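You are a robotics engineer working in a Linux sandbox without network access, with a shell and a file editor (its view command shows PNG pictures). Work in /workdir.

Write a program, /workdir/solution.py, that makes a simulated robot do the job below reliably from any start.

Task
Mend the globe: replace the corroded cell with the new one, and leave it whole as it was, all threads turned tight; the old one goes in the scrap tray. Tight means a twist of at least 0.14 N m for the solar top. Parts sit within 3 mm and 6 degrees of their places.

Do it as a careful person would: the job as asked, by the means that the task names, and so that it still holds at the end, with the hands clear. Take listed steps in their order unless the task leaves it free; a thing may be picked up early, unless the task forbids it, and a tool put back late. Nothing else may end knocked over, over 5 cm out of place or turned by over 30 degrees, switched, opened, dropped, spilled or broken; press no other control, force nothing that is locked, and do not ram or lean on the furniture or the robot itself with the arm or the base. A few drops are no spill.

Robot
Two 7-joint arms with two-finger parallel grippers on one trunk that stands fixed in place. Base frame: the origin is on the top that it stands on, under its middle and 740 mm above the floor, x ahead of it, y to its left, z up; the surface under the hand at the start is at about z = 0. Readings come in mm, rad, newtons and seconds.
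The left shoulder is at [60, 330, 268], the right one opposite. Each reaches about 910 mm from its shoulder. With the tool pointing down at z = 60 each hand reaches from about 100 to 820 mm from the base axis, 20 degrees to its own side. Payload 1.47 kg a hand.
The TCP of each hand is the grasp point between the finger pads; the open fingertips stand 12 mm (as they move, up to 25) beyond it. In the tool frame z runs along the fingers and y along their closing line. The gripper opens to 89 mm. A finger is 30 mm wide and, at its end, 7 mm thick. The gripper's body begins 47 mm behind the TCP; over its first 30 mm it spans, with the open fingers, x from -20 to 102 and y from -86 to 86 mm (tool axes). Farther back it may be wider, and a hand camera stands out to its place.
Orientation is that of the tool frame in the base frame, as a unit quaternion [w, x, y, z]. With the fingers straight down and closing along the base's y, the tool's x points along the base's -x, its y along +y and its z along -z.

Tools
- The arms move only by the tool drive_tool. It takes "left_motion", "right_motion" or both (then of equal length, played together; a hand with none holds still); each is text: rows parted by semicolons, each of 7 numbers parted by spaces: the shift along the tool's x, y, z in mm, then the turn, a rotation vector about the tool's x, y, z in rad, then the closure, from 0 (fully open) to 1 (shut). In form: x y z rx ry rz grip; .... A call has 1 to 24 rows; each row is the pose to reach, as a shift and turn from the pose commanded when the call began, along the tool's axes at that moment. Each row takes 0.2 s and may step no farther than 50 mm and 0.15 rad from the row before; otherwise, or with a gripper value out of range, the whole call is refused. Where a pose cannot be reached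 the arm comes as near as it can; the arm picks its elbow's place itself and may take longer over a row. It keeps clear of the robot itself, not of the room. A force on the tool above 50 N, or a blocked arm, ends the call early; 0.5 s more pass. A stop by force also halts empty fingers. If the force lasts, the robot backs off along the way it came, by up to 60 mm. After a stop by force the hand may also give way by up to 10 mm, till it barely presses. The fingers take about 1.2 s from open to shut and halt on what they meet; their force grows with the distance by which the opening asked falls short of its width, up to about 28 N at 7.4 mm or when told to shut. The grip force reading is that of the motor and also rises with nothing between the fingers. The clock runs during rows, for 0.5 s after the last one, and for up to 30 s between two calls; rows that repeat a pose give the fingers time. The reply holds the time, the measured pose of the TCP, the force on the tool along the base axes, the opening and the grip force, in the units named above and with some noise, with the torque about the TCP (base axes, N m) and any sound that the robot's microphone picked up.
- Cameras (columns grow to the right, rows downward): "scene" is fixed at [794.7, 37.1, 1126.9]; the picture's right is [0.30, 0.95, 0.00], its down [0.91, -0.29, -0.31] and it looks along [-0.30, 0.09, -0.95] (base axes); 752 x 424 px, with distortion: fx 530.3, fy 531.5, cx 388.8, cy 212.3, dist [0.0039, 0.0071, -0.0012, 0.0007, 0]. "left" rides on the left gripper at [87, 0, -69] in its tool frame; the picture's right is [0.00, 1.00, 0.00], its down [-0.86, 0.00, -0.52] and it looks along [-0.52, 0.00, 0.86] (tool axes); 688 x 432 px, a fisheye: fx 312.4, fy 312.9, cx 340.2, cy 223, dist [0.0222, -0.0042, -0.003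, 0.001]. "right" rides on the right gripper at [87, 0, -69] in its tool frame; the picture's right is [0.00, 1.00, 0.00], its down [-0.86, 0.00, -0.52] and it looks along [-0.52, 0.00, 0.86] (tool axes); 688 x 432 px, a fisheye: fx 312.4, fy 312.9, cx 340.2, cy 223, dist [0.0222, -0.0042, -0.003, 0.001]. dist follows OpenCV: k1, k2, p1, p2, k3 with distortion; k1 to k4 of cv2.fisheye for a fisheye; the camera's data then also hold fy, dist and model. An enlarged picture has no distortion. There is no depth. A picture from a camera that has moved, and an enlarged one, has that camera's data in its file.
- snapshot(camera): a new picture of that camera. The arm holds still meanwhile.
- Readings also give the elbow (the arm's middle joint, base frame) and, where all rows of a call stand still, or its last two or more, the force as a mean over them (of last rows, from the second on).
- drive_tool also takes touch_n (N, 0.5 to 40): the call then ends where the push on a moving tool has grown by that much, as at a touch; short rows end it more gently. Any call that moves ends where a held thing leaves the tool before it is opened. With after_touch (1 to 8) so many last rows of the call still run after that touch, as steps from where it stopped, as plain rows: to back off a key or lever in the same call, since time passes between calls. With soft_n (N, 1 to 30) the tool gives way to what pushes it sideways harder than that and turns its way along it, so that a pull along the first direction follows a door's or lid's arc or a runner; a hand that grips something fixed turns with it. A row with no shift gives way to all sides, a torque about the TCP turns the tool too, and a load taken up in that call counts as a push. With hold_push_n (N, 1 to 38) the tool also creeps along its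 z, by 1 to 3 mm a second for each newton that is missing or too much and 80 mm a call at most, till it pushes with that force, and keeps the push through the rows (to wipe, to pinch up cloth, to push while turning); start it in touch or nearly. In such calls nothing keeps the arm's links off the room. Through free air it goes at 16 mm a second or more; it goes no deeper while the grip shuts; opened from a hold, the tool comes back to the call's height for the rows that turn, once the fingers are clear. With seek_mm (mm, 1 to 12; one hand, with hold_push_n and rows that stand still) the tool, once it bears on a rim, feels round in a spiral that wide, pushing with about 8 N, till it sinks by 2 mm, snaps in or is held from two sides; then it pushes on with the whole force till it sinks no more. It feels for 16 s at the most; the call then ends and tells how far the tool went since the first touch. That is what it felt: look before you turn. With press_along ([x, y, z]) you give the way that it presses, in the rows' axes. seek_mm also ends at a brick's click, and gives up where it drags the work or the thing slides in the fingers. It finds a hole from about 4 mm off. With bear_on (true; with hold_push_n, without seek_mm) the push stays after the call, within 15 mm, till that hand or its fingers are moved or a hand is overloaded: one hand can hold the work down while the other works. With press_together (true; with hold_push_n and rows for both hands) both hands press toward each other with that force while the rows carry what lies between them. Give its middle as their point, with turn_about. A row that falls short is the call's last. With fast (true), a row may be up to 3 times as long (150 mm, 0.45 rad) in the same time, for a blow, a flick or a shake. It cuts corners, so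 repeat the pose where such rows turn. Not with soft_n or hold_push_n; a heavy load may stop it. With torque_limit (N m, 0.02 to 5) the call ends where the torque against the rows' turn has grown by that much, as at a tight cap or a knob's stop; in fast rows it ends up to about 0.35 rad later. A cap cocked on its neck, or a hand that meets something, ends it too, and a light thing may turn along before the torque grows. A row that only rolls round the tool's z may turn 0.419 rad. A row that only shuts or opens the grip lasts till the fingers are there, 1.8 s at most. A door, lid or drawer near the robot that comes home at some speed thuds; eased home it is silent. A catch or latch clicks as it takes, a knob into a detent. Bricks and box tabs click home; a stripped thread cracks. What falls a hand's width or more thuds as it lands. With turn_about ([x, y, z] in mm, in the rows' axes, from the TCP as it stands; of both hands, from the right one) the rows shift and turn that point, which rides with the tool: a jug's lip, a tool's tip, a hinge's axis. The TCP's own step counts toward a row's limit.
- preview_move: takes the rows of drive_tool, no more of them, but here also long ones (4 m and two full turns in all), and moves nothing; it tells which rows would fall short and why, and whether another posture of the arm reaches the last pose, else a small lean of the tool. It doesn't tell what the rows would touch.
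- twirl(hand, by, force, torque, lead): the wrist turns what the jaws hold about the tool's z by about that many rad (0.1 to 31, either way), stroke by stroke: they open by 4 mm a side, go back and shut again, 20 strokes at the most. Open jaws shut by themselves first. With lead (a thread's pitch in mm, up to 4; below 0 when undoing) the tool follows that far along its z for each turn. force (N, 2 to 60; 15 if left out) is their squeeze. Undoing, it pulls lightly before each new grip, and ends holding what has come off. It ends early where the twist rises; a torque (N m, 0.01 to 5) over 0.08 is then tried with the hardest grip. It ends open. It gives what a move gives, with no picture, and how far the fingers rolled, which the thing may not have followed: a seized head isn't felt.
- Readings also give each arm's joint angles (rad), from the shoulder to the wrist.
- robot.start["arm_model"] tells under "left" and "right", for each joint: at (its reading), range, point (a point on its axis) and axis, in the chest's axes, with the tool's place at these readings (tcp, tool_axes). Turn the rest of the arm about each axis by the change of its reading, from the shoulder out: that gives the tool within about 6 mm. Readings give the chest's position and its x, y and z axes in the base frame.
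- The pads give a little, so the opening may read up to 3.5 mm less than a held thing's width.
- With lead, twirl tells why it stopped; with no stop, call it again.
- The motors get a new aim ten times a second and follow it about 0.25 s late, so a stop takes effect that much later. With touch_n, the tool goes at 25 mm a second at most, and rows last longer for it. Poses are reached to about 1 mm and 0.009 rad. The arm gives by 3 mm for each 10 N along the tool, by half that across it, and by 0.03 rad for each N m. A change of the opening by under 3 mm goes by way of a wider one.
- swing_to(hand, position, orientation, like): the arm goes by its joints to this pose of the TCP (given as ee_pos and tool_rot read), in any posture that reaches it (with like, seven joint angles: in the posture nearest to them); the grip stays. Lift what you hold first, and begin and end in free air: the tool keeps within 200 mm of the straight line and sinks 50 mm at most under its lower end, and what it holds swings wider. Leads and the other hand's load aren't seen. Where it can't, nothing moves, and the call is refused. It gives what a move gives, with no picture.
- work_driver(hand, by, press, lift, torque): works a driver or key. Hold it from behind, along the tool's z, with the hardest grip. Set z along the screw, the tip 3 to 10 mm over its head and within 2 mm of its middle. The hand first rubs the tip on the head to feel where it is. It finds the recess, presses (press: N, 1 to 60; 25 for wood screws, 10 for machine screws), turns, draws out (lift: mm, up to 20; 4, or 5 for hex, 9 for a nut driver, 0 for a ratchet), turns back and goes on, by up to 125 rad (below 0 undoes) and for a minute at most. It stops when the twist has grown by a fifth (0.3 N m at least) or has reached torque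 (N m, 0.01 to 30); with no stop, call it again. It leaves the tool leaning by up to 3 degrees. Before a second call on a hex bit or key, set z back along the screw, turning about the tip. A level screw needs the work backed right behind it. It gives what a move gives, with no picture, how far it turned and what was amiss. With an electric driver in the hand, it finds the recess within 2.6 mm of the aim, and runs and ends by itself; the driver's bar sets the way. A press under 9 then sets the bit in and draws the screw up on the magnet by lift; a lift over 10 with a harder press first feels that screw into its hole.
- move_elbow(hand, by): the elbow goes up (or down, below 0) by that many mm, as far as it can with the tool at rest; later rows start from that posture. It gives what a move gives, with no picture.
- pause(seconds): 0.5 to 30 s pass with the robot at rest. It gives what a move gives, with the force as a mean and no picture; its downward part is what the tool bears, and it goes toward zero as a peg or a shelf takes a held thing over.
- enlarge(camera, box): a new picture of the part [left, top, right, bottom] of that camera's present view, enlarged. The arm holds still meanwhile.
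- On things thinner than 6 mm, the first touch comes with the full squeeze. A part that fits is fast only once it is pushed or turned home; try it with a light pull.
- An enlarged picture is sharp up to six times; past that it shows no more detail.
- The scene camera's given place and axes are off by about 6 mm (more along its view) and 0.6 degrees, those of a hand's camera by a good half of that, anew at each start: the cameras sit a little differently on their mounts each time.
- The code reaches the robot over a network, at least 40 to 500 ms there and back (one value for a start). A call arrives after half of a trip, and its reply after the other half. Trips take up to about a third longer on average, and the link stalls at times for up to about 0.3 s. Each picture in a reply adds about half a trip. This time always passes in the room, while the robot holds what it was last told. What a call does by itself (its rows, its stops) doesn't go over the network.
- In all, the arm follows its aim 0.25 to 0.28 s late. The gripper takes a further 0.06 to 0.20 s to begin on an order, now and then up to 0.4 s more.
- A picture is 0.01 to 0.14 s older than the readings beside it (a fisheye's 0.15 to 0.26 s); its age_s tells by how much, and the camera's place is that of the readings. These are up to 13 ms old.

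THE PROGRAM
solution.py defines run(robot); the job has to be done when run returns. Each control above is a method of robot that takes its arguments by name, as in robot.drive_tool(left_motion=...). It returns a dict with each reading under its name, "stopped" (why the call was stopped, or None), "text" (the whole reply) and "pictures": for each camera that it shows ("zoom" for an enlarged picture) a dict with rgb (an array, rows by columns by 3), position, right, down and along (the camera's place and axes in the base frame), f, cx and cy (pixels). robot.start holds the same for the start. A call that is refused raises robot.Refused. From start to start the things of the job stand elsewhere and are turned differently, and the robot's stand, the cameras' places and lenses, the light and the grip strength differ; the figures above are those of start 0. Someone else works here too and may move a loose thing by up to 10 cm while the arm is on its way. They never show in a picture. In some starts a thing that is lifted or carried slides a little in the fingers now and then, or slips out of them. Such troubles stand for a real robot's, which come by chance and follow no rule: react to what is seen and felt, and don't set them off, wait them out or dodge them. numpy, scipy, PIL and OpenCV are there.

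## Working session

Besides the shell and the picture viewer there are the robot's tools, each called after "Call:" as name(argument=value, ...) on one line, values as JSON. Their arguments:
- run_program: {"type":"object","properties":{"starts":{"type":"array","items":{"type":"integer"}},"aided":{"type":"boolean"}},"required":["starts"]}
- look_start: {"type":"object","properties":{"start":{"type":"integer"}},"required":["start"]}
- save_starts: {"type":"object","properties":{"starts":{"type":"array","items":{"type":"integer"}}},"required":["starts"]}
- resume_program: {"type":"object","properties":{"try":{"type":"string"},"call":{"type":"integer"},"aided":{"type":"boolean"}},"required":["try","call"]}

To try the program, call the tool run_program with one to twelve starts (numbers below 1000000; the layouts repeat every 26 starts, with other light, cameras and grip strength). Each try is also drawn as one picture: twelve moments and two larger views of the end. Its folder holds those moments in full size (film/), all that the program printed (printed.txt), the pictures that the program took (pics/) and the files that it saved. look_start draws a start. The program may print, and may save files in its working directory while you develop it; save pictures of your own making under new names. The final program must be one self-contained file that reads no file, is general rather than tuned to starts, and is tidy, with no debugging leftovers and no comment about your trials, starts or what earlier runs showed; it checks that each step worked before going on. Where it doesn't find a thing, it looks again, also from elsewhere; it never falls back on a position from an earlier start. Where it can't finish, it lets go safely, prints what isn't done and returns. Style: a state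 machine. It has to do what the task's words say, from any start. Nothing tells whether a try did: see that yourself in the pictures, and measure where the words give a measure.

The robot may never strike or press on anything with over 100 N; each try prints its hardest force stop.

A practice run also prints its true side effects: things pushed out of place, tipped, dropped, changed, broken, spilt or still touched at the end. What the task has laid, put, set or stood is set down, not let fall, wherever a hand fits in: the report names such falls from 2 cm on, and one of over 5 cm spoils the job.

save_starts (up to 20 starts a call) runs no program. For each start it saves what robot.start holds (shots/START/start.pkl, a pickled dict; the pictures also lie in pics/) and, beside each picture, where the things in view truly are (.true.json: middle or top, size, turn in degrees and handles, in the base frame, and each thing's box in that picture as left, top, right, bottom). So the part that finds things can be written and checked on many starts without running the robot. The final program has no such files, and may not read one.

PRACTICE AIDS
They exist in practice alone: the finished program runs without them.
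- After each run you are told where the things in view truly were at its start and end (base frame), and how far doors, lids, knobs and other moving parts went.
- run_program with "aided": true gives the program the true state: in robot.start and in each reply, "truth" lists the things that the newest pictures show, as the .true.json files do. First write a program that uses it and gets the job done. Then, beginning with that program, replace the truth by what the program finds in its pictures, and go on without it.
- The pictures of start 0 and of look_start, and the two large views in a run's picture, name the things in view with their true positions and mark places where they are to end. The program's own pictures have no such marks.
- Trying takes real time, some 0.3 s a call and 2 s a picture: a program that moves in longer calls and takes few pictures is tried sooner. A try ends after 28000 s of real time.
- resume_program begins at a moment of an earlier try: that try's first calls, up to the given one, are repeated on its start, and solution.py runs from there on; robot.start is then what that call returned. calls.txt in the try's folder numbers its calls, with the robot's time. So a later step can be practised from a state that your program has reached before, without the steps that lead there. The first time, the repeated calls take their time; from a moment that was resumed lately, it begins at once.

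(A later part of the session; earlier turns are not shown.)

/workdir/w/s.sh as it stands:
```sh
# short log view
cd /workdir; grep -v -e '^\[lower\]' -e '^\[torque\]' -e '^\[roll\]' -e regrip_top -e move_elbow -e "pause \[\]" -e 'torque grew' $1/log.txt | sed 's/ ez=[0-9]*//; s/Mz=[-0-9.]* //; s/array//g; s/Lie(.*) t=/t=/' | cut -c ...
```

```bash
cd /workdir && for s in 136 162 188 144 170 138; do echo -n "$s: "; grep -h ROOM runs/033_start$s/log.txt | tr -s ' ' | tr '\n' ';'; echo; grep -h -e "out of reach" -e "misfit" runs/033_start$s/log.txt | cut -c1-170 | head -8; done; sh w/s.sh runs/033_start170 170 | grep -e inspect -e insert -e "went since" -e screw_down
```

```text
136:  ROOM corroded cell 39.0 globe 39.0; ROOM new cell -13.8 globe 17.0; ROOM contact cap 42.3 globe 235.5; ROOM contact cap -5.5 globe 185.4; ROOM solar top 48.7 globe 145.6;
    > 44.7 move_elbow ['right hand out of reach, approached as far as the arm can: row 1']
    > 191.9 move_elbow ['right hand out of reach, approached as far as the arm can: row 1']
    > 249.1 move_elbow ['right hand out of reach, approached as far as the arm can: row 1']
    > 256.6 move_elbow ['right hand out of reach, approached as far as the arm can: row 1']
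    > 313.8 move_elbow ['right hand out of reach, approached as far as the arm can: row 1']
    > 322.9 move_elbow ['right hand out of reach, approached as far as the arm can: row 1']
    > 346.9 move_elbow ['right hand out of reach, approached as far as the arm can: row 1']
    > 378.3 move_elbow ['right hand out of reach, approached as far as the arm can: row 1']
162:  ROOM corroded cell 39.7 globe 39.7; ROOM new cell -13.9 globe 15.3; ROOM contact cap 42.4 globe 235.3; ROOM solar top 47.0 globe 139.4;
    > 30.3 move_elbow ['right hand out of reach, approached as far as the arm can: row 1']
    > 48.0 move_elbow ['right hand out of reach, approached as far as the arm can: row 1']
    > 54.1 move_elbow ['right hand out of reach, approached as far as the arm can: row 1']
    > 158.3 move_elbow ['right hand out of reach, approached as far as the arm can: row 1']
    > 307.5 move_elbow ['right hand out of reach, approached as far as the arm can: row 1']
    > 335.9 move_elbow ['right hand out of reach, approached as far as the arm can: row 1']
    > 367.9 move_elbow ['right hand out of reach, approached as far as the arm can: row 1']
    > 396.7 move_elbow ['right hand out of reach, approached as far as the arm can: row 1']
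188:  ROOM corroded cell 29.8 globe 75.2; ROOM new cell -13.8 globe 14.8; ROOM contact cap 45.1 globe 54.6; ROOM solar top 47.0 globe 140.5;
    > 29.6 move_elbow ['right hand out of reach, approached as far as the arm can: row 1']
    > 47.4 move_elbow ['right hand out of reach, approached as far as the arm can: row 1']
    > 53.3 move_elbow ['right hand out of reach, approached as far as the arm can: row 1']
    > 241.0 move_elbow ['right hand out of reach, approached as far as the arm can: row 1']
    > 300.6 move_elbow ['right hand out of reach, approached as far as the arm can: row 1']
    > 327.6 move_elbow ['right hand out of reach, approached as far as the arm can: row 1']
144:  ROOM corroded cell 72.4 globe 208.5; ROOM new cell 45.4 globe 50.2; ROOM contact cap 97.0 globe 206.4; ROOM solar top 67.0 globe 114.0;
    > 30.1 move_elbow ['left hand out of reach, approached as far as the arm can: row 1']
    > 37.6 move_elbow ['left hand out of reach, approached as far as the arm can: row 1']
    > 48.8 move_elbow ['left hand out of reach, approached as far as the arm can: row 1']
    > 54.7 move_elbow ['left hand out of reach, approached as far as the arm can: row 1']
    > 157.3 move_elbow ['left hand out of reach, approached as far as the arm can: row 1']
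    > 247.6 move_elbow ['left hand out of reach, approached as far as the arm can: row 1']
    > 317.0 move_elbow ['left hand out of reach, approached as far as the arm can: row 1']
    > 548.8 move_elbow ['left hand out of reach, approached as far as the arm can: row 1']
170:  ROOM corroded cell 61.5 globe 217.2; ROOM new cell 42.8 globe 54.8; ROOM contact cap 91.1 globe 203.4; ROOM solar top 67.0 globe 105.5;
    > 32.3 move_elbow ['left hand out of reach, approached as far as the arm can: row 1']
    > 43.9 move_elbow ['left hand out of reach, approached as far as the arm can: row 1']
    > 49.8 move_elbow ['left hand out of reach, approached as far as the arm can: row 1']
    > 155.5 move_elbow ['left hand out of reach, approached as far as the arm can: row 1']
    > 246.4 move_elbow ['left hand out of reach, approached as far as the arm can: row 1']
    > 278.9 move_elbow ['right hand out of reach, approached as far as the arm can: row 1']
    > 298.3 move_elbow ['right hand out of reach, approached as far as the arm can: row 1']
    > 304.1 move_elbow ['left hand out of reach, approached as far as the arm can: row 1']
138:  ROOM new cell -22.1 globe 64.7; ROOM contact cap 81.1 globe 123.6; ROOM solar top 55.4 globe 112.9;
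    > 272.2 move_elbow ['right hand out of reach, approached as far as the arm can: row 1']
    > 313.2 move_elbow ['right hand out of reach, approached as far as the arm can: row 1']
[survey] -> inspect   leaf=[423.   460.     0.99] boxes={'scrap tray': ([113.87, -88.6 ,   0.88]), 'cell board': ([408.44, 194.61,   0.77])} parts={'new cell': ([317.95, 
[inspect] -> take_off_top t=56.6 l p=[145.3 175.8 249. ] b=-0.00 F=[-0.2  0.5  0. ] w=88.9  g=[155.95 153.11] crown=solar top
[inspect] -> pull_off_cap t=156.6 l p=[144.4 127.3 250.4] b=2.07 F=[0.2 0.2 0.9] w=83.1  g=[158.66 150.08] crown=contact cap
[inspect] -> scrap_old_cell t=197.5 l p=[125.4 141.6 248.3] b=1.36 F=[-0.1 -0.4  0.8] w=58.7  g=[158.54 150.28] crown=corroded cell
[inspect] -> scrap_old_cell t=239.7 l p=[129.9 154.4 249.2] b=0.97 F=[ 0.4  0.2 -0.5] w=42.8  g=[158.77 150.37] crown=None
[inspect] -> put_in_new_cell t=305.2 l p=[143.2 176.3 248.1] b=0.00 F=[ 1.3 -0.2 -0.7] w=42.8  g=[158.53 150.32] crown=None
    > 343.7 drive_tool ['the left tool went since the first touch: [-0.7, 0.0, -27.6]', 'stopped in row 4 (left hand): it sank and bears again, or is held from two sides;
[insert] 114.0 -> None t=346.6 l p=[157.7 149.4 171. ] b=0.99 F=[-0.5  0.1  0.3] w=17.5 
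[inspect] -> press_on_cap t=353.7 l p=[130.1 153.9 249.7] b=0.97 F=[0.  0.3 0.3] w=42.3  g=[158.42 150.68] crown=new cell
[insert] 145.0 -> None t=394.5 l p=[158.4 150.1 172.1] b=0.73 F=[-0.1 -0.2  0.9] w=33.1 
[inspect] -> put_on_top t=412.9 l p=[131.8 160.  249.5] b=0.73 F=[0.5 0.2 0.4] w=0.2  g=[158.55 150.27] crown=contact cap
[insert] 138.5 2.2 -> None t=457.8 l p=[158.5 150.7 166.6] b=2.20 F=[-4.2  0.7  1.1] w=57.3 
[screw_down] -> True t=535.5 l p=[159.9 149.2 160.9] b=0.53 F=[-2.1  4.7  9.4] w=57.2 
[inspect] -> finish t=542.5 l p=[134.8 165.4 250. ] b=0.50 F=[-0.3  0.7  0.1] w=83.3  g=[160.3  149.52] crown=solar top
```

Call:
run_program(starts=[139,140,141,142,143,145,146,147,148,149,150,151])

```text
start 139: the program ran to its end; ended at 513 s after 304 calls; force stops 0; side effects: none; picture: runs/034_start139/film.png
truly, at the start (base frame, mm): globe lantern middle [376.0, 150.0, 72.0], turned 45.0 degrees; new cell middle [502.0, 25.0, 25.0], turned 157.0 degrees; solar top middle [376.0, 150.0, 156.0], turned 45.0 degrees; scrap tray top [245.0, -39.0, 4.0], turned 61.0 degrees; globe lantern leaflet middle [474.0, 509.0, 133.0], turned 30.0 degrees; scrap tray middle [245.0, -39.0, 14.0], turned 61.0 degrees; cell board middle [565.0, 205.0, 12.0], turned 37.0 degrees
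truly, at the end (base frame, mm): globe lantern middle [377.0, 149.0, 72.0], turned 45.0 degrees; solar top middle [377.0, 149.0, 156.0], turned -39.0 degrees; corroded cell middle [244.0, -38.0, 29.0], turned -2.0 degrees; scrap tray top [245.0, -39.0, 4.0], turned 61.0 degrees; globe lantern leaflet middle [474.0, 509.0, 133.0], turned 30.0 degrees
The globe is mended: new cell in, cap clicked home, top tight, old cell in the tray.

start 140: the program ran to its end; ended at 493 s after 337 calls; force stops 0; side effects: none; picture: runs/034_start140/film.png
truly, at the start (base frame, mm): globe lantern middle [336.0, 95.0, 72.0], turned 98.0 degrees; new cell middle [464.0, 37.0, 25.0], turned 0.0 degrees; solar top middle [336.0, 95.0, 156.0], turned 98.0 degrees; scrap tray top [246.0, -89.0, 4.0], turned 48.0 degrees; cell board middle [506.0, 239.0, 12.0], turned 32.0 degrees; globe lantern leaflet middle [462.0, 494.0, 133.0], turned 52.0 degrees
truly, at the end (base frame, mm): globe lantern middle [336.0, 95.0, 72.0], turned 97.0 degrees; new cell middle [336.0, 96.0, 139.0], turned 76.0 degrees; solar top middle [336.0, 95.0, 156.0], turned 73.0 degrees; corroded cell middle [244.0, -92.0, 29.0], turned 93.0 degrees; scrap tray top [246.0, -89.0, 4.0], turned 48.0 degrees; globe lantern leaflet middle [462.0, 494.0, 133.0], turned 52.0 degrees
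The globe is mended: new cell in, cap clicked home, top tight, old cell in the tray.

start 141: the program ran to its end; ended at 461 s after 314 calls; force stops 0; side effects: none; picture: runs/034_start141/film.png
truly, at the start (base frame, mm): globe lantern middle [486.0, 36.0, 72.0], turned 30.0 degrees; new cell middle [429.0, 194.0, 25.0], turned -138.0 degrees; solar top middle [486.0, 36.0, 156.0], turned 30.0 degrees; scrap tray top [254.0, -57.0, 4.0], turned 19.0 degrees; scrap tray middle [254.0, -57.0, 14.0], turned 19.0 degrees
truly, at the end (base frame, mm): globe lantern middle [486.0, 36.0, 72.0], turned 30.0 degrees; solar top middle [486.0, 36.0, 156.0], turned 10.0 degrees; corroded cell middle [252.0, -58.0, 29.0], turned 2.0 degrees; scrap tray top [254.0, -57.0, 4.0], turned 19.0 degrees; globe lantern leaflet middle [506.0, 508.0, 133.0], turned 31.0 degrees
The globe is mended: new cell in, cap clicked home, top tight, old cell in the tray.

start 142: the program ran to its end; ended at 531 s after 361 calls; force stops 0; side effects: none; picture: runs/034_start142/film.png
truly, at the start (base frame, mm): globe lantern middle [284.0, 69.0, 72.0], turned 25.0 degrees; new cell middle [411.0, 195.0, 33.0], turned -123.0 degrees; solar top middle [284.0, 69.0, 156.0], turned 25.0 degrees; scrap tray top [129.0, -61.0, 4.0], turned 54.0 degrees; globe lantern leaflet middle [365.0, 488.0, 133.0], turned 55.0 degrees; cell board middle [423.0, 239.0, 12.0], turned 40.0 degrees; scrap tray middle [129.0, -61.0, 14.0], turned 54.0 degrees
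truly, at the end (base frame, mm): globe lantern middle [286.0, 70.0, 72.0], turned 27.0 degrees; new cell middle [287.0, 71.0, 139.0], turned -127.0 degrees; solar top middle [286.0, 70.0, 156.0], turned -24.0 degrees; corroded cell middle [130.0, -60.0, 29.0], turned 19.0 degrees; scrap tray top [129.0, -61.0, 4.0], turned 54.0 degrees; globe lantern leaflet middle [365.0, 488.0, 133.0], turned 55.0 degrees; cell board middle [423.0, 239.0, 12.0], turned 40.0 degrees
scrap_old_cell: the corroded cell slipped out of the hand
The globe is mended: new cell in, cap clicked home, top tight, old cell in the tray.

start 143: the program ran to its end; ended at 594 s after 342 calls; force stops 0; side effects: none; picture: runs/034_start143/film.png
truly, at the start (base frame, mm): globe lantern middle [317.0, 28.0, 72.0], turned 32.0 degrees; new cell middle [189.0, 117.0, 25.0], turned 33.0 degrees; solar top middle [317.0, 28.0, 156.0], turned 32.0 degrees; scrap tray top [137.0, -38.0, 4.0], turned 46.0 degrees; cell board middle [491.0, 260.0, 12.0], turned 26.0 degrees; globe lantern leaflet middle [380.0, 481.0, 133.0], turned 48.0 degrees; scrap tray middle [137.0, -38.0, 14.0], turned 46.0 degrees
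truly, at the end (base frame, mm): globe lantern middle [317.0, 27.0, 72.0], turned 31.0 degrees; new cell middle [317.0, 28.0, 139.0], turned 92.0 degrees; contact cap middle [317.0, 27.0, 157.0], turned 19.0 degrees; solar top middle [317.0, 27.0, 156.0], turned -66.0 degrees; corroded cell middle [131.0, -35.0, 29.0], turned 4.0 degrees; scrap tray top [137.0, -38.0, 4.0], turned 46.0 degrees; globe lantern leaflet middle [380.0, 481.0, 133.0], turned 48.0 degrees; cell board middle [491.0, 260.0, 12.0], turned 26.0 degrees
The globe is mended: new cell in, cap clicked home, top tight, old cell in the tray.

start 145: the program ran to its end; ended at 566 s after 354 calls; force stops 0; side effects: none; picture: runs/034_start145/film.png
truly, at the start (base frame, mm): globe lantern middle [176.0, -41.0, 72.0], turned -78.0 degrees; new cell middle [289.0, -136.0, 25.0], turned -9.0 degrees; solar top middle [176.0, -41.0, 156.0], turned -78.0 degrees; scrap tray top [192.0, 140.0, 4.0], turned -92.0 degrees; globe lantern leaflet middle [428.0, -429.0, 133.0], turned -94.0 degrees; cell board middle [204.0, -283.0, 12.0], turned -65.0 degrees
truly, at the end (base frame, mm): globe lantern middle [176.0, -38.0, 72.0], turned -81.0 degrees; new cell middle [176.0, -38.0, 139.0], turned 113.0 degrees; contact cap middle [176.0, -38.0, 157.0], turned -35.0 degrees; solar top middle [176.0, -38.0, 156.0], turned -41.0 degrees; corroded cell middle [193.0, 138.0, 29.0], turned -65.0 degrees; scrap tray top [192.0, 140.0, 4.0], turned -92.0 degrees; globe lantern leaflet middle [428.0, -429.0, 133.0], turned -94.0 degrees; cell board middle [204.0, -283.0, 12.0], turned -65.0 degrees
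The globe is mended: new cell in, cap clicked home, top tight, old cell in the tray.

start 146: the program ran to its end; ended at 540 s after 331 calls; force stops 0; side effects: none; picture: runs/034_start146/film.png
truly, at the start (base frame, mm): globe lantern middle [479.0, -53.0, 72.0], turned -48.0 degrees; new cell middle [600.0, 81.0, 25.0], turned -122.0 degrees; solar top middle [479.0, -53.0, 156.0], turned -48.0 degrees; scrap tray top [259.0, -34.0, 4.0], turned -21.0 degrees; scrap tray middle [259.0, -34.0, 14.0], turned -21.0 degrees
truly, at the end (base frame, mm): globe lantern middle [479.0, -52.0, 72.0], turned -48.0 degrees; solar top middle [479.0, -52.0, 156.0], turned -118.0 degrees; corroded cell middle [260.0, -34.0, 29.0], turned -25.0 degrees; scrap tray top [259.0, -34.0, 4.0], turned -21.0 degrees
The globe is mended: new cell in, cap clicked home, top tight, old cell in the tray.

start 147: the program ran to its end; ended at 536 s after 327 calls; force stops 0; side effects: none; picture: runs/034_start147/film.png
truly, at the start (base frame, mm): globe lantern middle [267.0, -1.0, 72.0], turned 68.0 degrees; new cell middle [441.0, 143.0, 33.0], turned 131.0 degrees; solar top middle [267.0, -1.0, 156.0], turned 68.0 degrees; scrap tray top [99.0, -114.0, 4.0], turned 34.0 degrees; globe lantern leaflet middle [369.0, 409.0, 133.0], turned 38.0 degrees; cell board middle [398.0, 162.0, 12.0], turned 44.0 degrees; scrap tray middle [99.0, -114.0, 14.0], turned 34.0 degrees
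truly, at the end (base frame, mm): globe lantern middle [269.0, 0.0, 72.0], turned 68.0 degrees; new cell middle [268.0, 0.0, 139.0], turned 122.0 degrees; solar top middle [269.0, 0.0, 156.0], turned -47.0 degrees; corroded cell middle [98.0, -114.0, 29.0], turned 65.0 degrees; scrap tray top [99.0, -114.0, 4.0], turned 34.0 degrees; globe lantern leaflet middle [369.0, 409.0, 133.0], turned 38.0 degrees
The globe is mended: new cell in, cap clicked home, top tight, old cell in the tray.

start 148: the program ran to its end; ended at 561 s after 351 calls; force stops 0; side effects: none; picture: runs/034_start148/film.png
truly, at the start (base frame, mm): globe lantern middle [453.0, -30.0, 72.0], turned 43.0 degrees; new cell middle [617.0, 125.0, 25.0], turned -17.0 degrees; solar top middle [453.0, -30.0, 156.0], turned 43.0 degrees; scrap tray top [226.0, -74.0, 4.0], turned 65.0 degrees; scrap tray middle [226.0, -74.0, 14.0], turned 65.0 degrees
truly, at the end (base frame, mm): globe lantern middle [453.0, -30.0, 72.0], turned 43.0 degrees; contact cap middle [453.0, -30.0, 157.0], turned -89.0 degrees; solar top middle [453.0, -30.0, 156.0], turned 16.0 degrees; corroded cell middle [224.0, -73.0, 29.0], turned 56.0 degrees; scrap tray top [226.0, -74.0, 4.0], turned 65.0 degrees; globe lantern leaflet middle [495.0, 515.0, 133.0], turned 53.0 degrees
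The globe is mended: new cell in, cap clicked home, top tight, old cell in the tray.

start 149: the program ran to its end; ended at 561 s after 324 calls; force stops 0; side effects: none; picture: runs/034_start149/film.png
truly, at the start (base frame, mm): globe lantern middle [358.0, 172.0, 72.0], turned 48.0 degrees; new cell middle [415.0, 22.0, 25.0], turned 175.0 degrees; solar top middle [358.0, 172.0, 156.0], turned 48.0 degrees; scrap tray top [229.0, -24.0, 4.0], turned 69.0 degrees; globe lantern leaflet middle [485.0, 513.0, 133.0], turned 42.0 degrees; cell board middle [587.0, 208.0, 12.0], turned 27.0 degrees; scrap tray middle [229.0, -24.0, 14.0], turned 69.0 degrees
truly, at the end (base frame, mm): globe lantern middle [363.0, 173.0, 72.0], turned 53.0 degrees; solar top middle [363.0, 173.0, 156.0], turned 5.0 degrees; corroded cell middle [229.0, -24.0, 29.0], turned -9.0 degrees; scrap tray top [229.0, -24.0, 4.0], turned 69.0 degrees; globe lantern leaflet middle [485.0, 513.0, 133.0], turned 42.0 degrees
The globe is mended: new cell in, cap clicked home, top tight, old cell in the tray.

start 150: the program ran to its end; ended at 452 s after 309 calls; force stops 0; side effects: none; picture: runs/034_start150/film.png
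truly, at the start (base frame, mm): globe lantern middle [312.0, 44.0, 72.0], turned -12.0 degrees; new cell middle [350.0, 187.0, 25.0], turned -72.0 degrees; solar top middle [312.0, 44.0, 156.0], turned -12.0 degrees; scrap tray top [144.0, -76.0, 4.0], turned 58.0 degrees; globe lantern leaflet middle [356.0, 483.0, 133.0], turned 52.0 degrees
truly, at the end (base frame, mm): globe lantern middle [312.0, 44.0, 72.0], turned -12.0 degrees; new cell middle [312.0, 44.0, 139.0], turned -85.0 degrees; solar top middle [312.0, 44.0, 156.0], turned -69.0 degrees; corroded cell middle [144.0, -76.0, 29.0], turned -38.0 degrees; scrap tray top [144.0, -76.0, 4.0], turned 58.0 degrees; globe lantern leaflet middle [356.0, 483.0, 133.0], turned 52.0 degrees
The globe is mended: new cell in, cap clicked home, top tight, old cell in the tray.

start 151: the program ran to its end; ended at 559 s after 309 calls; force stops 0; side effects: none; picture: runs/034_start151/film.png
truly, at the start (base frame, mm): globe lantern middle [508.0, -191.0, 72.0], turned -36.0 degrees; new cell middle [560.0, -29.0, 25.0], turned -180.0 degrees; solar top middle [508.0, -191.0, 156.0], turned -36.0 degrees; scrap tray top [277.0, -27.0, 4.0], turned -33.0 degrees; scrap tray middle [277.0, -27.0, 14.0], turned -33.0 degrees
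truly, at the end (base frame, mm): globe lantern middle [508.0, -190.0, 72.0], turned -36.0 degrees; solar top middle [508.0, -190.0, 156.0], turned -85.0 degrees; corroded cell middle [280.0, -28.0, 29.0], turned -12.0 degrees; scrap tray top [277.0, -27.0, 4.0], turned -33.0 degrees
The globe is mended: new cell in, cap clicked home, top tight, old cell in the tray.
```

```bash
cd /workdir && ls && wc -l src/*.py && cat w/build.sh && cat src/a_vision.py
```

```text
__pycache__
pics
runs
shots
solution.py
src
src_bak_025
src_bak_026
start0
w
  383 src/a_vision.py
  434 src/b_motion.py
  725 src/c_job.py
   57 src/z_dev.py
 1599 total
cd /workdir; if [ "$1" = final ]; then cat src/a_vision.py src/b_motion.py src/c_job.py > solution.py; else cat src/a_vision.py src/b_motion.py src/c_job.py src/z_dev.py $2 > solution.py; fi; python -m py_compile solution.py && wc -l solution.py
"""Mend the solar globe: take out the corroded cell, put in the new one and close it tight again.

Lengths are in mm and angles in rad; places are in the robot's base frame.
"""
import math
import re
from collections import Counter, defaultdict, namedtuple
from contextlib import suppress
from functools import cached_property
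from itertools import product

import cv2
import numpy as np
from scipy.optimize import least_squares
from scipy.spatial.transform import Rotation

UP = np.array([0.0, 0.0, 1.0])

# A round part of the globe. seat: the height of its lower end when it is in place;
# grasp: how far above that end the TCP is when the hand takes it.
Part = namedtuple("Part", "name colour radius length seat grasp")
TOP = Part("solar top", "blue", 29.0, 44.0, 134.0, 28.0)
CAP = Part("contact cap", "red", 17.0, 26.0, 144.0, 27.0)
OLD_CELL = Part("corroded cell", "brown", 9.0, 50.0, 114.0, 57.0)
NEW_CELL = Part("new cell", "green", 9.0, 50.0, 114.0, 57.0)

# An oblong thing that lies on the table.
Box = namedtuple("Box", "name colour length width height floor")
TRAY = Box("scrap tray", "yellow", 140.0, 110.0, 28.0, 4.0)
BOARD = Box("cell board", "wood", 100.0, 100.0, 8.0, 8.0)

PANEL_SIDE = 36.0
GLOBE_RADIUS = 71.6
GLOBE_MIDDLE = 72.0
NECK_HEIGHT = 144.0

# The leaflet is a tent. Its front face leans back from its foot to its ridge and shows round
# pictures, each given as (across, up the face, radius, brightness).
LEAFLET_HALF_WIDTH = 210.0
LEAFLET_DEPTH = 192.0
LEAFLET_RIDGE = np.array([134.0, 265.0])
LEAFLET_PICTURES = ((-130, 200, 38, 0.2), (0, 195, 33, 0.55), (135, 214, 15, 0.2), (135, 160, 28, 0.5),
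                    (-135, 53, 28, 0.55), (-2, 72, 42, 0.2), (133, 73, 50, 0.2))

# Hue from and to in degrees, and least saturation, once the table is made a neutral grey.
COLOURS = {"red": (-14, 11, 0.38), "brown": (9, 33, 0.3), "wood": (25, 37, 0.33), "yellow": (36, 55, 0.62),
           "green": (90, 170, 0.3), "blue": (213, 248, 0.26), "floor": (-10, 38, 0.3)}


class Trouble(Exception):
    """A step did not come out as it should."""


class Astray(Trouble):
    """The globe or the scrap tray is not where it was seen."""


# ---------------------------------------------------------------------------- geometry

def norm(vectors):
    return np.linalg.norm(vectors, axis=-1)


def wrap(angle):
    return (angle + math.pi) % (2 * math.pi) - math.pi


def level(angle):
    """The level unit vector with this bearing."""
    return np.stack([np.cos(angle), np.sin(angle), np.zeros_like(angle)], axis=-1)


def bearing(vector):
    return math.atan2(vector[1], vector[0])


def at_height(point, height):
    return np.array([point[0], point[1], height], float)


def turned(vector):
    return Rotation.from_rotvec(vector).as_matrix()


def in_frame(points, pose):
    """The points' coordinates along and across a thing whose pose is (x, y, yaw)."""
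    offset = points - at_height(pose, 0)
    return offset @ level(pose[2]), offset @ level(pose[2] + math.pi / 2)


COMPASS = level(np.linspace(0, 2 * math.pi, 72, endpoint=False))


def rings(foot, axis, profile):
    """Points of circles round an axis, one circle for each (radius, distance from the foot)."""
    across = np.cross(axis, UP if abs(axis[2]) < 0.7 else [1.0, 0.0, 0.0])
    across /= norm(across)
    circle = COMPASS[:, :2] @ np.array([across, np.cross(axis, across)])
    return np.concatenate([foot + radius * circle + distance * axis for radius, distance in profile])


def oblong(middle, yaw, length, width):
    """Points round a level rectangle."""
    steps = np.array([(a, b) for a, b in product((-0.5, 0, 0.5), repeat=2) if a or b])
    return middle + (steps * [length, width]) @ level(np.array([yaw, yaw + math.pi / 2]))


def body(part, foot, axis, hidden=0.0):
    """Points that span a part, but for a hidden length at its foot."""
    chamfer = 2.0 if part is CAP else 0.5
    return rings(foot, axis, [(part.radius, hidden), (part.radius, part.length - chamfer),
                              (part.radius - chamfer, part.length)])


def globe_rim(view, axis, swell=1.0):
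    """Points of the circle that bounds the globe's ball in a view."""
    middle = at_height(axis, GLOBE_MIDDLE)
    sight = view.origin - middle
    back = GLOBE_RADIUS ** 2 / max(norm(sight), 1.1 * GLOBE_RADIUS)
    return rings(middle, sight / norm(sight), [(swell * math.sqrt(GLOBE_RADIUS ** 2 - back ** 2), back)])


# ---------------------------------------------------------------------------- pictures

def despeckled(layer):
    """A picture's layer without small bright spots, such as the petals on the globe."""
    return cv2.morphologyEx(layer, cv2.MORPH_OPEN, cv2.getStructuringElement(cv2.MORPH_ELLIPSE, (13, 13)))


class View:
    """A picture with its camera's geometry. The mount is the camera's error in place and aim."""

    def __init__(self, picture, mount=np.zeros(6)):
        self.picture = picture
        self.focal = np.array([picture["f"], picture.get("fy", picture["f"])])
        self.middle = np.array([picture["cx"], picture["cy"]])
        self.fisheye = picture.get("model") == "fisheye"
        self.distortion = np.r_[picture.get("dist", []), np.zeros(5)]
        self.remount(mount)

    def remount(self, mount):
        axes = np.array([self.picture[axis] for axis in ("right", "down", "along")], float)
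        self.origin = self.picture["position"] + mount[:3] @ axes
        self.axes = turned(mount[3:]) @ axes

    def distort(self, flat):
        k = self.distortion
        square = (flat ** 2).sum(axis=-1, keepdims=True)
        if self.fisheye:
            return flat * (1 + square * (k[0] + square * (k[1] + square * (k[2] + square * k[3]))))
        skew = np.array([k[3], k[2]])
        radial = 1 + square * (k[0] + square * (k[1] + square * k[4]))
        return flat * (radial + 2 * (flat @ skew)[..., None]) + square * skew

    def project(self, points):
        local = (points - self.origin) @ self.axes.T
        aside, depth = norm(local[..., :2]) + 1e-9, local[..., 2]
        scale = np.arctan2(aside, depth) / aside if self.fisheye else 1 / np.maximum(depth, 1.0)
        return self.distort(local[..., :2] * scale[..., None]) * self.focal + self.middle

    def rays(self, pixels):
        seen = (np.asarray(pixels, float) - self.middle) / self.focal
        flat = seen.copy()
        for _ in range(8):
            flat += seen - self.distort(flat)
        aside = norm(flat)[..., None] + 1e-9
        angle = aside if self.fisheye else np.arctan(aside)
        return np.concatenate([flat / aside * np.sin(angle), np.cos(angle)], axis=-1) @ self.axes

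    def on_plane(self, pixels, height):
        rays = self.rays(pixels)
        return self.origin + rays * (height - self.origin[2]) / np.minimum(rays[..., 2:], -1e-3)

    def scale(self, point):
        """Pixels to the mm at a point."""
        depth = norm(point - self.origin) if self.fisheye else (point - self.origin) @ self.axes[2]
        return self.focal[0] / max(depth, 1.0)

    @cached_property
    def image(self):
        """The picture, balanced so that the table's grey is (1, 1, 1)."""
        image = cv2.GaussianBlur(self.picture["rgb"].astype(np.float32), (0, 0), 0.7)
        pixels = image[::4, ::4].reshape(-1, 3)
        greys = pixels[(pixels.min(axis=1) > 0.62 * pixels.max(axis=1)) & (pixels.max(axis=1) > 45)]
        return image / (np.median(greys, axis=0) if len(greys) else np.float32(120))

    @cached_property
    def hsv(self):
        return cv2.split(cv2.cvtColor(self.image, cv2.COLOR_RGB2HSV))

    @cached_property
    def paleness(self):
        """About 1 on the table and on white paper, and low on anything dark or strongly coloured."""
        return self.image.min(axis=2)

    @cached_property
    def silhouette(self):
        return despeckled(self.paleness)

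    @cached_property
    def lit(self):
        """Where the lens shows anything."""
        rows, columns = np.indices(self.picture["rgb"].shape[:2])
        aside = np.hypot(columns - self.middle[0], rows - self.middle[1])
        return aside < (1.06 * self.focal[0] if self.fisheye else np.inf)

    def mask(self, colour):
        hue, saturation, value = self.hsv
        if colour == "black":
            return (value < 0.36) & self.lit
        first, last, least = COLOURS[colour]
        return ((hue - first) % 360 <= last - first) & (saturation > least) & (saturation * value > 0.07)

    def sample(self, layer, points):
        """A layer's values where these points show, and NaN for points outside the picture."""
        pixels = np.rint(np.clip(self.project(points), -1, layer.shape[::-1])).astype(int) + 1
        padded = np.pad(np.where(self.lit, layer, np.nan), 1, constant_values=np.nan)
        return padded[pixels[..., 1], pixels[..., 0]]

    def patches(self, colour):
        """The convex outlines of the patches of a colour that stand out from their surroundings."""
        mask, square = self.mask(colour).astype(np.uint8), np.ones((5, 5), np.uint8)
        hue, saturation, value = self.hsv
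        if colour == "black":
            mask = cv2.morphologyEx(mask, cv2.MORPH_OPEN, square)
            strength = mask.astype(np.float32)
        else:
            strength = saturation * value * np.cos(np.radians(hue - sum(COLOURS[colour][:2]) / 2))
            mask = cv2.morphologyEx(mask, cv2.MORPH_CLOSE, square)
        strong = strength > 0.5 * cv2.dilate(strength * mask, square)
        backdrop = self.mask("floor") if colour in ("red", "brown", "wood") else mask
        _, labels, stats, _ = cv2.connectedComponentsWithStats(mask)
        outlines = []
        for label in np.flatnonzero(stats[1:, cv2.CC_STAT_AREA] >= 15) + 1:
            left, top, width, height, _ = stats[label]
            corner = np.maximum([left - 6, top - 6], 0)
            window = np.s_[corner[1]:top + height + 6, corner[0]:left + width + 6]
            patch = (labels[window] == label).astype(np.uint8)
            halo = cv2.dilate(patch, square, iterations=3) > cv2.dilate(patch, square)
            core = strong[window] & (strength[window] > 0.28 * np.median(strength[window][patch > 0]))
            core = cv2.dilate(patch, square[:3, :3]) & core
            if core.sum() > 8 and halo.any() and backdrop[window][halo].mean() < 0.62:
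                outlines.append(cv2.convexHull(cv2.findNonZero(core))[:, 0] + corner * 1.0)
        return outlines


# ---------------------------------------------------------------------------- fitting shapes

# An outline is kept as its extents: how far it reaches in the picture in each of these directions.
SPOKES = COMPASS[:, :2]


def extents(pixels):
    return (pixels @ SPOKES.T).max(axis=0)


def centre_of(outline):
    return (outline.min(axis=0) + outline.max(axis=0)) / 2


def outline_yaw(view, outline, height):
    """The bearing of the long side of an outline, taken as lying at this height."""
    _, sides, angle = cv2.minAreaRect(view.on_plane(outline, height)[:, :2].astype(np.float32))
    return math.radians(angle if sides[0] > sides[1] else angle + 90)


def trace(view, points, reach):
    """The extents of a dark shape, from edges within reach pixels of these points' outline.

    They are NaN where no such edge shows.
    """
    pixels = view.project(points)
    tips = pixels[np.argmax(pixels @ SPOKES.T, axis=0)]
    steps = np.arange(-reach - 3, reach + 3.1, 0.5)
    lines = (tips[:, None] + steps[:, None] * SPOKES[:, None]).astype(np.float32)
    shades = cv2.remap(view.silhouette, lines[..., 0], lines[..., 1], cv2.INTER_LINEAR)
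    seen = np.full(len(SPOKES), np.nan)
    for spoke, shade in enumerate(shades):
        inside, outside = shade[:-12], shade[12:]
        at = np.argmax(np.minimum(outside, 0.8) - 2 * inside + shade[8:-4] - shade[4:-8])
        if outside[at] > 0.35 and inside[at] < 0.62 * outside[at]:
            rising = np.maximum.accumulate(shade[at:at + 13])
            seen[spoke] = np.interp((inside[at] + outside[at]) / 2, rising, steps[at:at + 13])
    return seen + extents(pixels)


def outline_gaps(sightings, shape, parameters):
    """By how many pixels a shape reaches beyond the extents seen, in each (view, extents) pair."""
    gaps = np.concatenate([extents(view.project(shape(view, parameters))) - seen for view, seen in sightings])
    return gaps[np.isfinite(gaps)]


def fit_outline(sightings, shape, guess, slack, noise=1.0):
    """Fit a convex shape to sightings; return its parameters and the median misfit in pixels.

    shape(view, parameters) gives points that span it; slack is how far each parameter may stray.
    """
    guess = np.array(guess, float)

    def residuals(parameters):
        gaps = outline_gaps(sightings, shape, parameters) / noise
        return np.r_[0.4 * np.arcsinh(gaps), (parameters - guess) / slack]

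    best = least_squares(residuals, guess, x_scale=slack, max_nfev=40, ftol=1e-4).x
    return best, np.median(np.abs(outline_gaps(sightings, shape, best)))


def fit_dark(views, shape, guess, slack, reaches=(24, 10, 4), screen=None):
    """Fit a dark shape to the edges near it; return its parameters, the misfit and the sightings.

    screen(parameters) gives the points of something that may hide a stretch of its outline.
    """
    best = np.array(guess, float)
    for reach in reaches:
        sightings = [(view, trace(view, shape(view, best), reach)) for view in views]
        for view, seen in sightings if screen else []:
            seen[extents(view.project(screen(best))) > extents(view.project(shape(view, best))) - 2] = np.nan
        if min(np.isfinite(seen).sum() for _, seen in sightings) < 15:
            return best, np.inf, sightings
        best, misfit = fit_outline(sightings, shape, best, slack, reach / 4)
    return best, misfit, sightings


def fit_globe(view, axis, doubt):
    """The globe's axis, the misfit and the sighting in a view from near by.

    The doubt is by how many mm the camera may be nearer or farther than it is said to be.
    """
    def shape(_, p):
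        return globe_rim(view, p, 1 + p[2] / 250)

    def top(p):
        return body(TOP, at_height(p, TOP.seat), UP)

    best, misfit, (sighting,) = fit_dark([view], shape, [*axis[:2], 0], [40, 40, doubt], (40, 20, 9, 4), top)
    return at_height(best, 0), misfit, sighting


def fit_mount(sightings, axis):
    """The error of a hand camera's mount that makes all its sightings of the globe agree."""
    def shape(view, parameters):
        view.remount(parameters[2:])
        return globe_rim(view, parameters)

    slack = [20, 20, 3, 3, 6, 0.008, 0.008, 0.008]
    return fit_outline(sightings, shape, np.r_[axis[:2], np.zeros(6)], slack, 0.5)[0][2:]


def leaflet_match(views, poses, across, up):
    """How well each leaflet pose (x, y of the middle of its foot, yaw) explains the views."""
    across, up = (grid.ravel() for grid in np.meshgrid(across, up))
    pattern = np.ones(len(up))
    for x, y, radius, brightness in LEAFLET_PICTURES:
        pattern[np.hypot(across - x, up - y) < radius] = brightness
    pattern = (pattern - pattern.mean()) / pattern.std()
    back, rise = np.outer(LEAFLET_RIDGE / norm(LEAFLET_RIDGE), up)[..., None]
    foot, along, behind = poses * [1, 1, 0], level(poses[:, 2]), level(poses[:, 2] + math.pi / 2)
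    points = foot[:, None] + across[:, None] * along[:, None] + back * behind[:, None] + rise * UP
    facing = LEAFLET_RIDGE[0] * UP - LEAFLET_RIDGE[1] * behind
    match = np.zeros(len(poses))
    for view in views:
        front = ((view.origin - foot) * facing).sum(axis=1) > 0.15 * norm(view.origin - foot) * norm(facing)
        front &= np.isfinite(view.sample(view.paleness, points[:, len(up) // 2]))
        shade = np.nan_to_num(np.minimum(view.sample(view.paleness, points[front]), 1.0), nan=0.8)
        match[front] += np.maximum((shade @ pattern) / len(up) / (shade.std(axis=1) + 0.05), 0) ** 3
    return match


def find_leaflet(views):
    """The leaflet's pose, or None if it isn't seen."""
    places = list(product(range(-200, 1100, 28), range(-800, 800, 28)))
    coarse = np.arange(-200, 201, 33.3), (70, 200)
    fine = np.arange(-190, 191, 20), np.arange(20, 260, 25)
    leads = []
    for yaw in np.arange(0, 2 * math.pi, 0.2):
        poses = np.c_[places, np.full(len(places), yaw)]
        leads += list(poses[np.argsort(leaflet_match(views, poses, *coarse))[-4:]])
    poses, steps = np.array(leads), np.array(list(product((-1, 0, 1), repeat=3))) * [14, 14, 0.1]
    for keep, size in ((24, 1), (6, 1), (3, 0.5), (2, 0.3), (1, 0.2)):
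        poses = poses[np.argsort(leaflet_match(views, poses, *fine))[-keep:]]
        poses = (poses[:, None] + size * steps).reshape(-1, 3)
    match = leaflet_match(views, poses, *fine)
    return poses[np.argmax(match)] if match.max() > 0.12 else None
```

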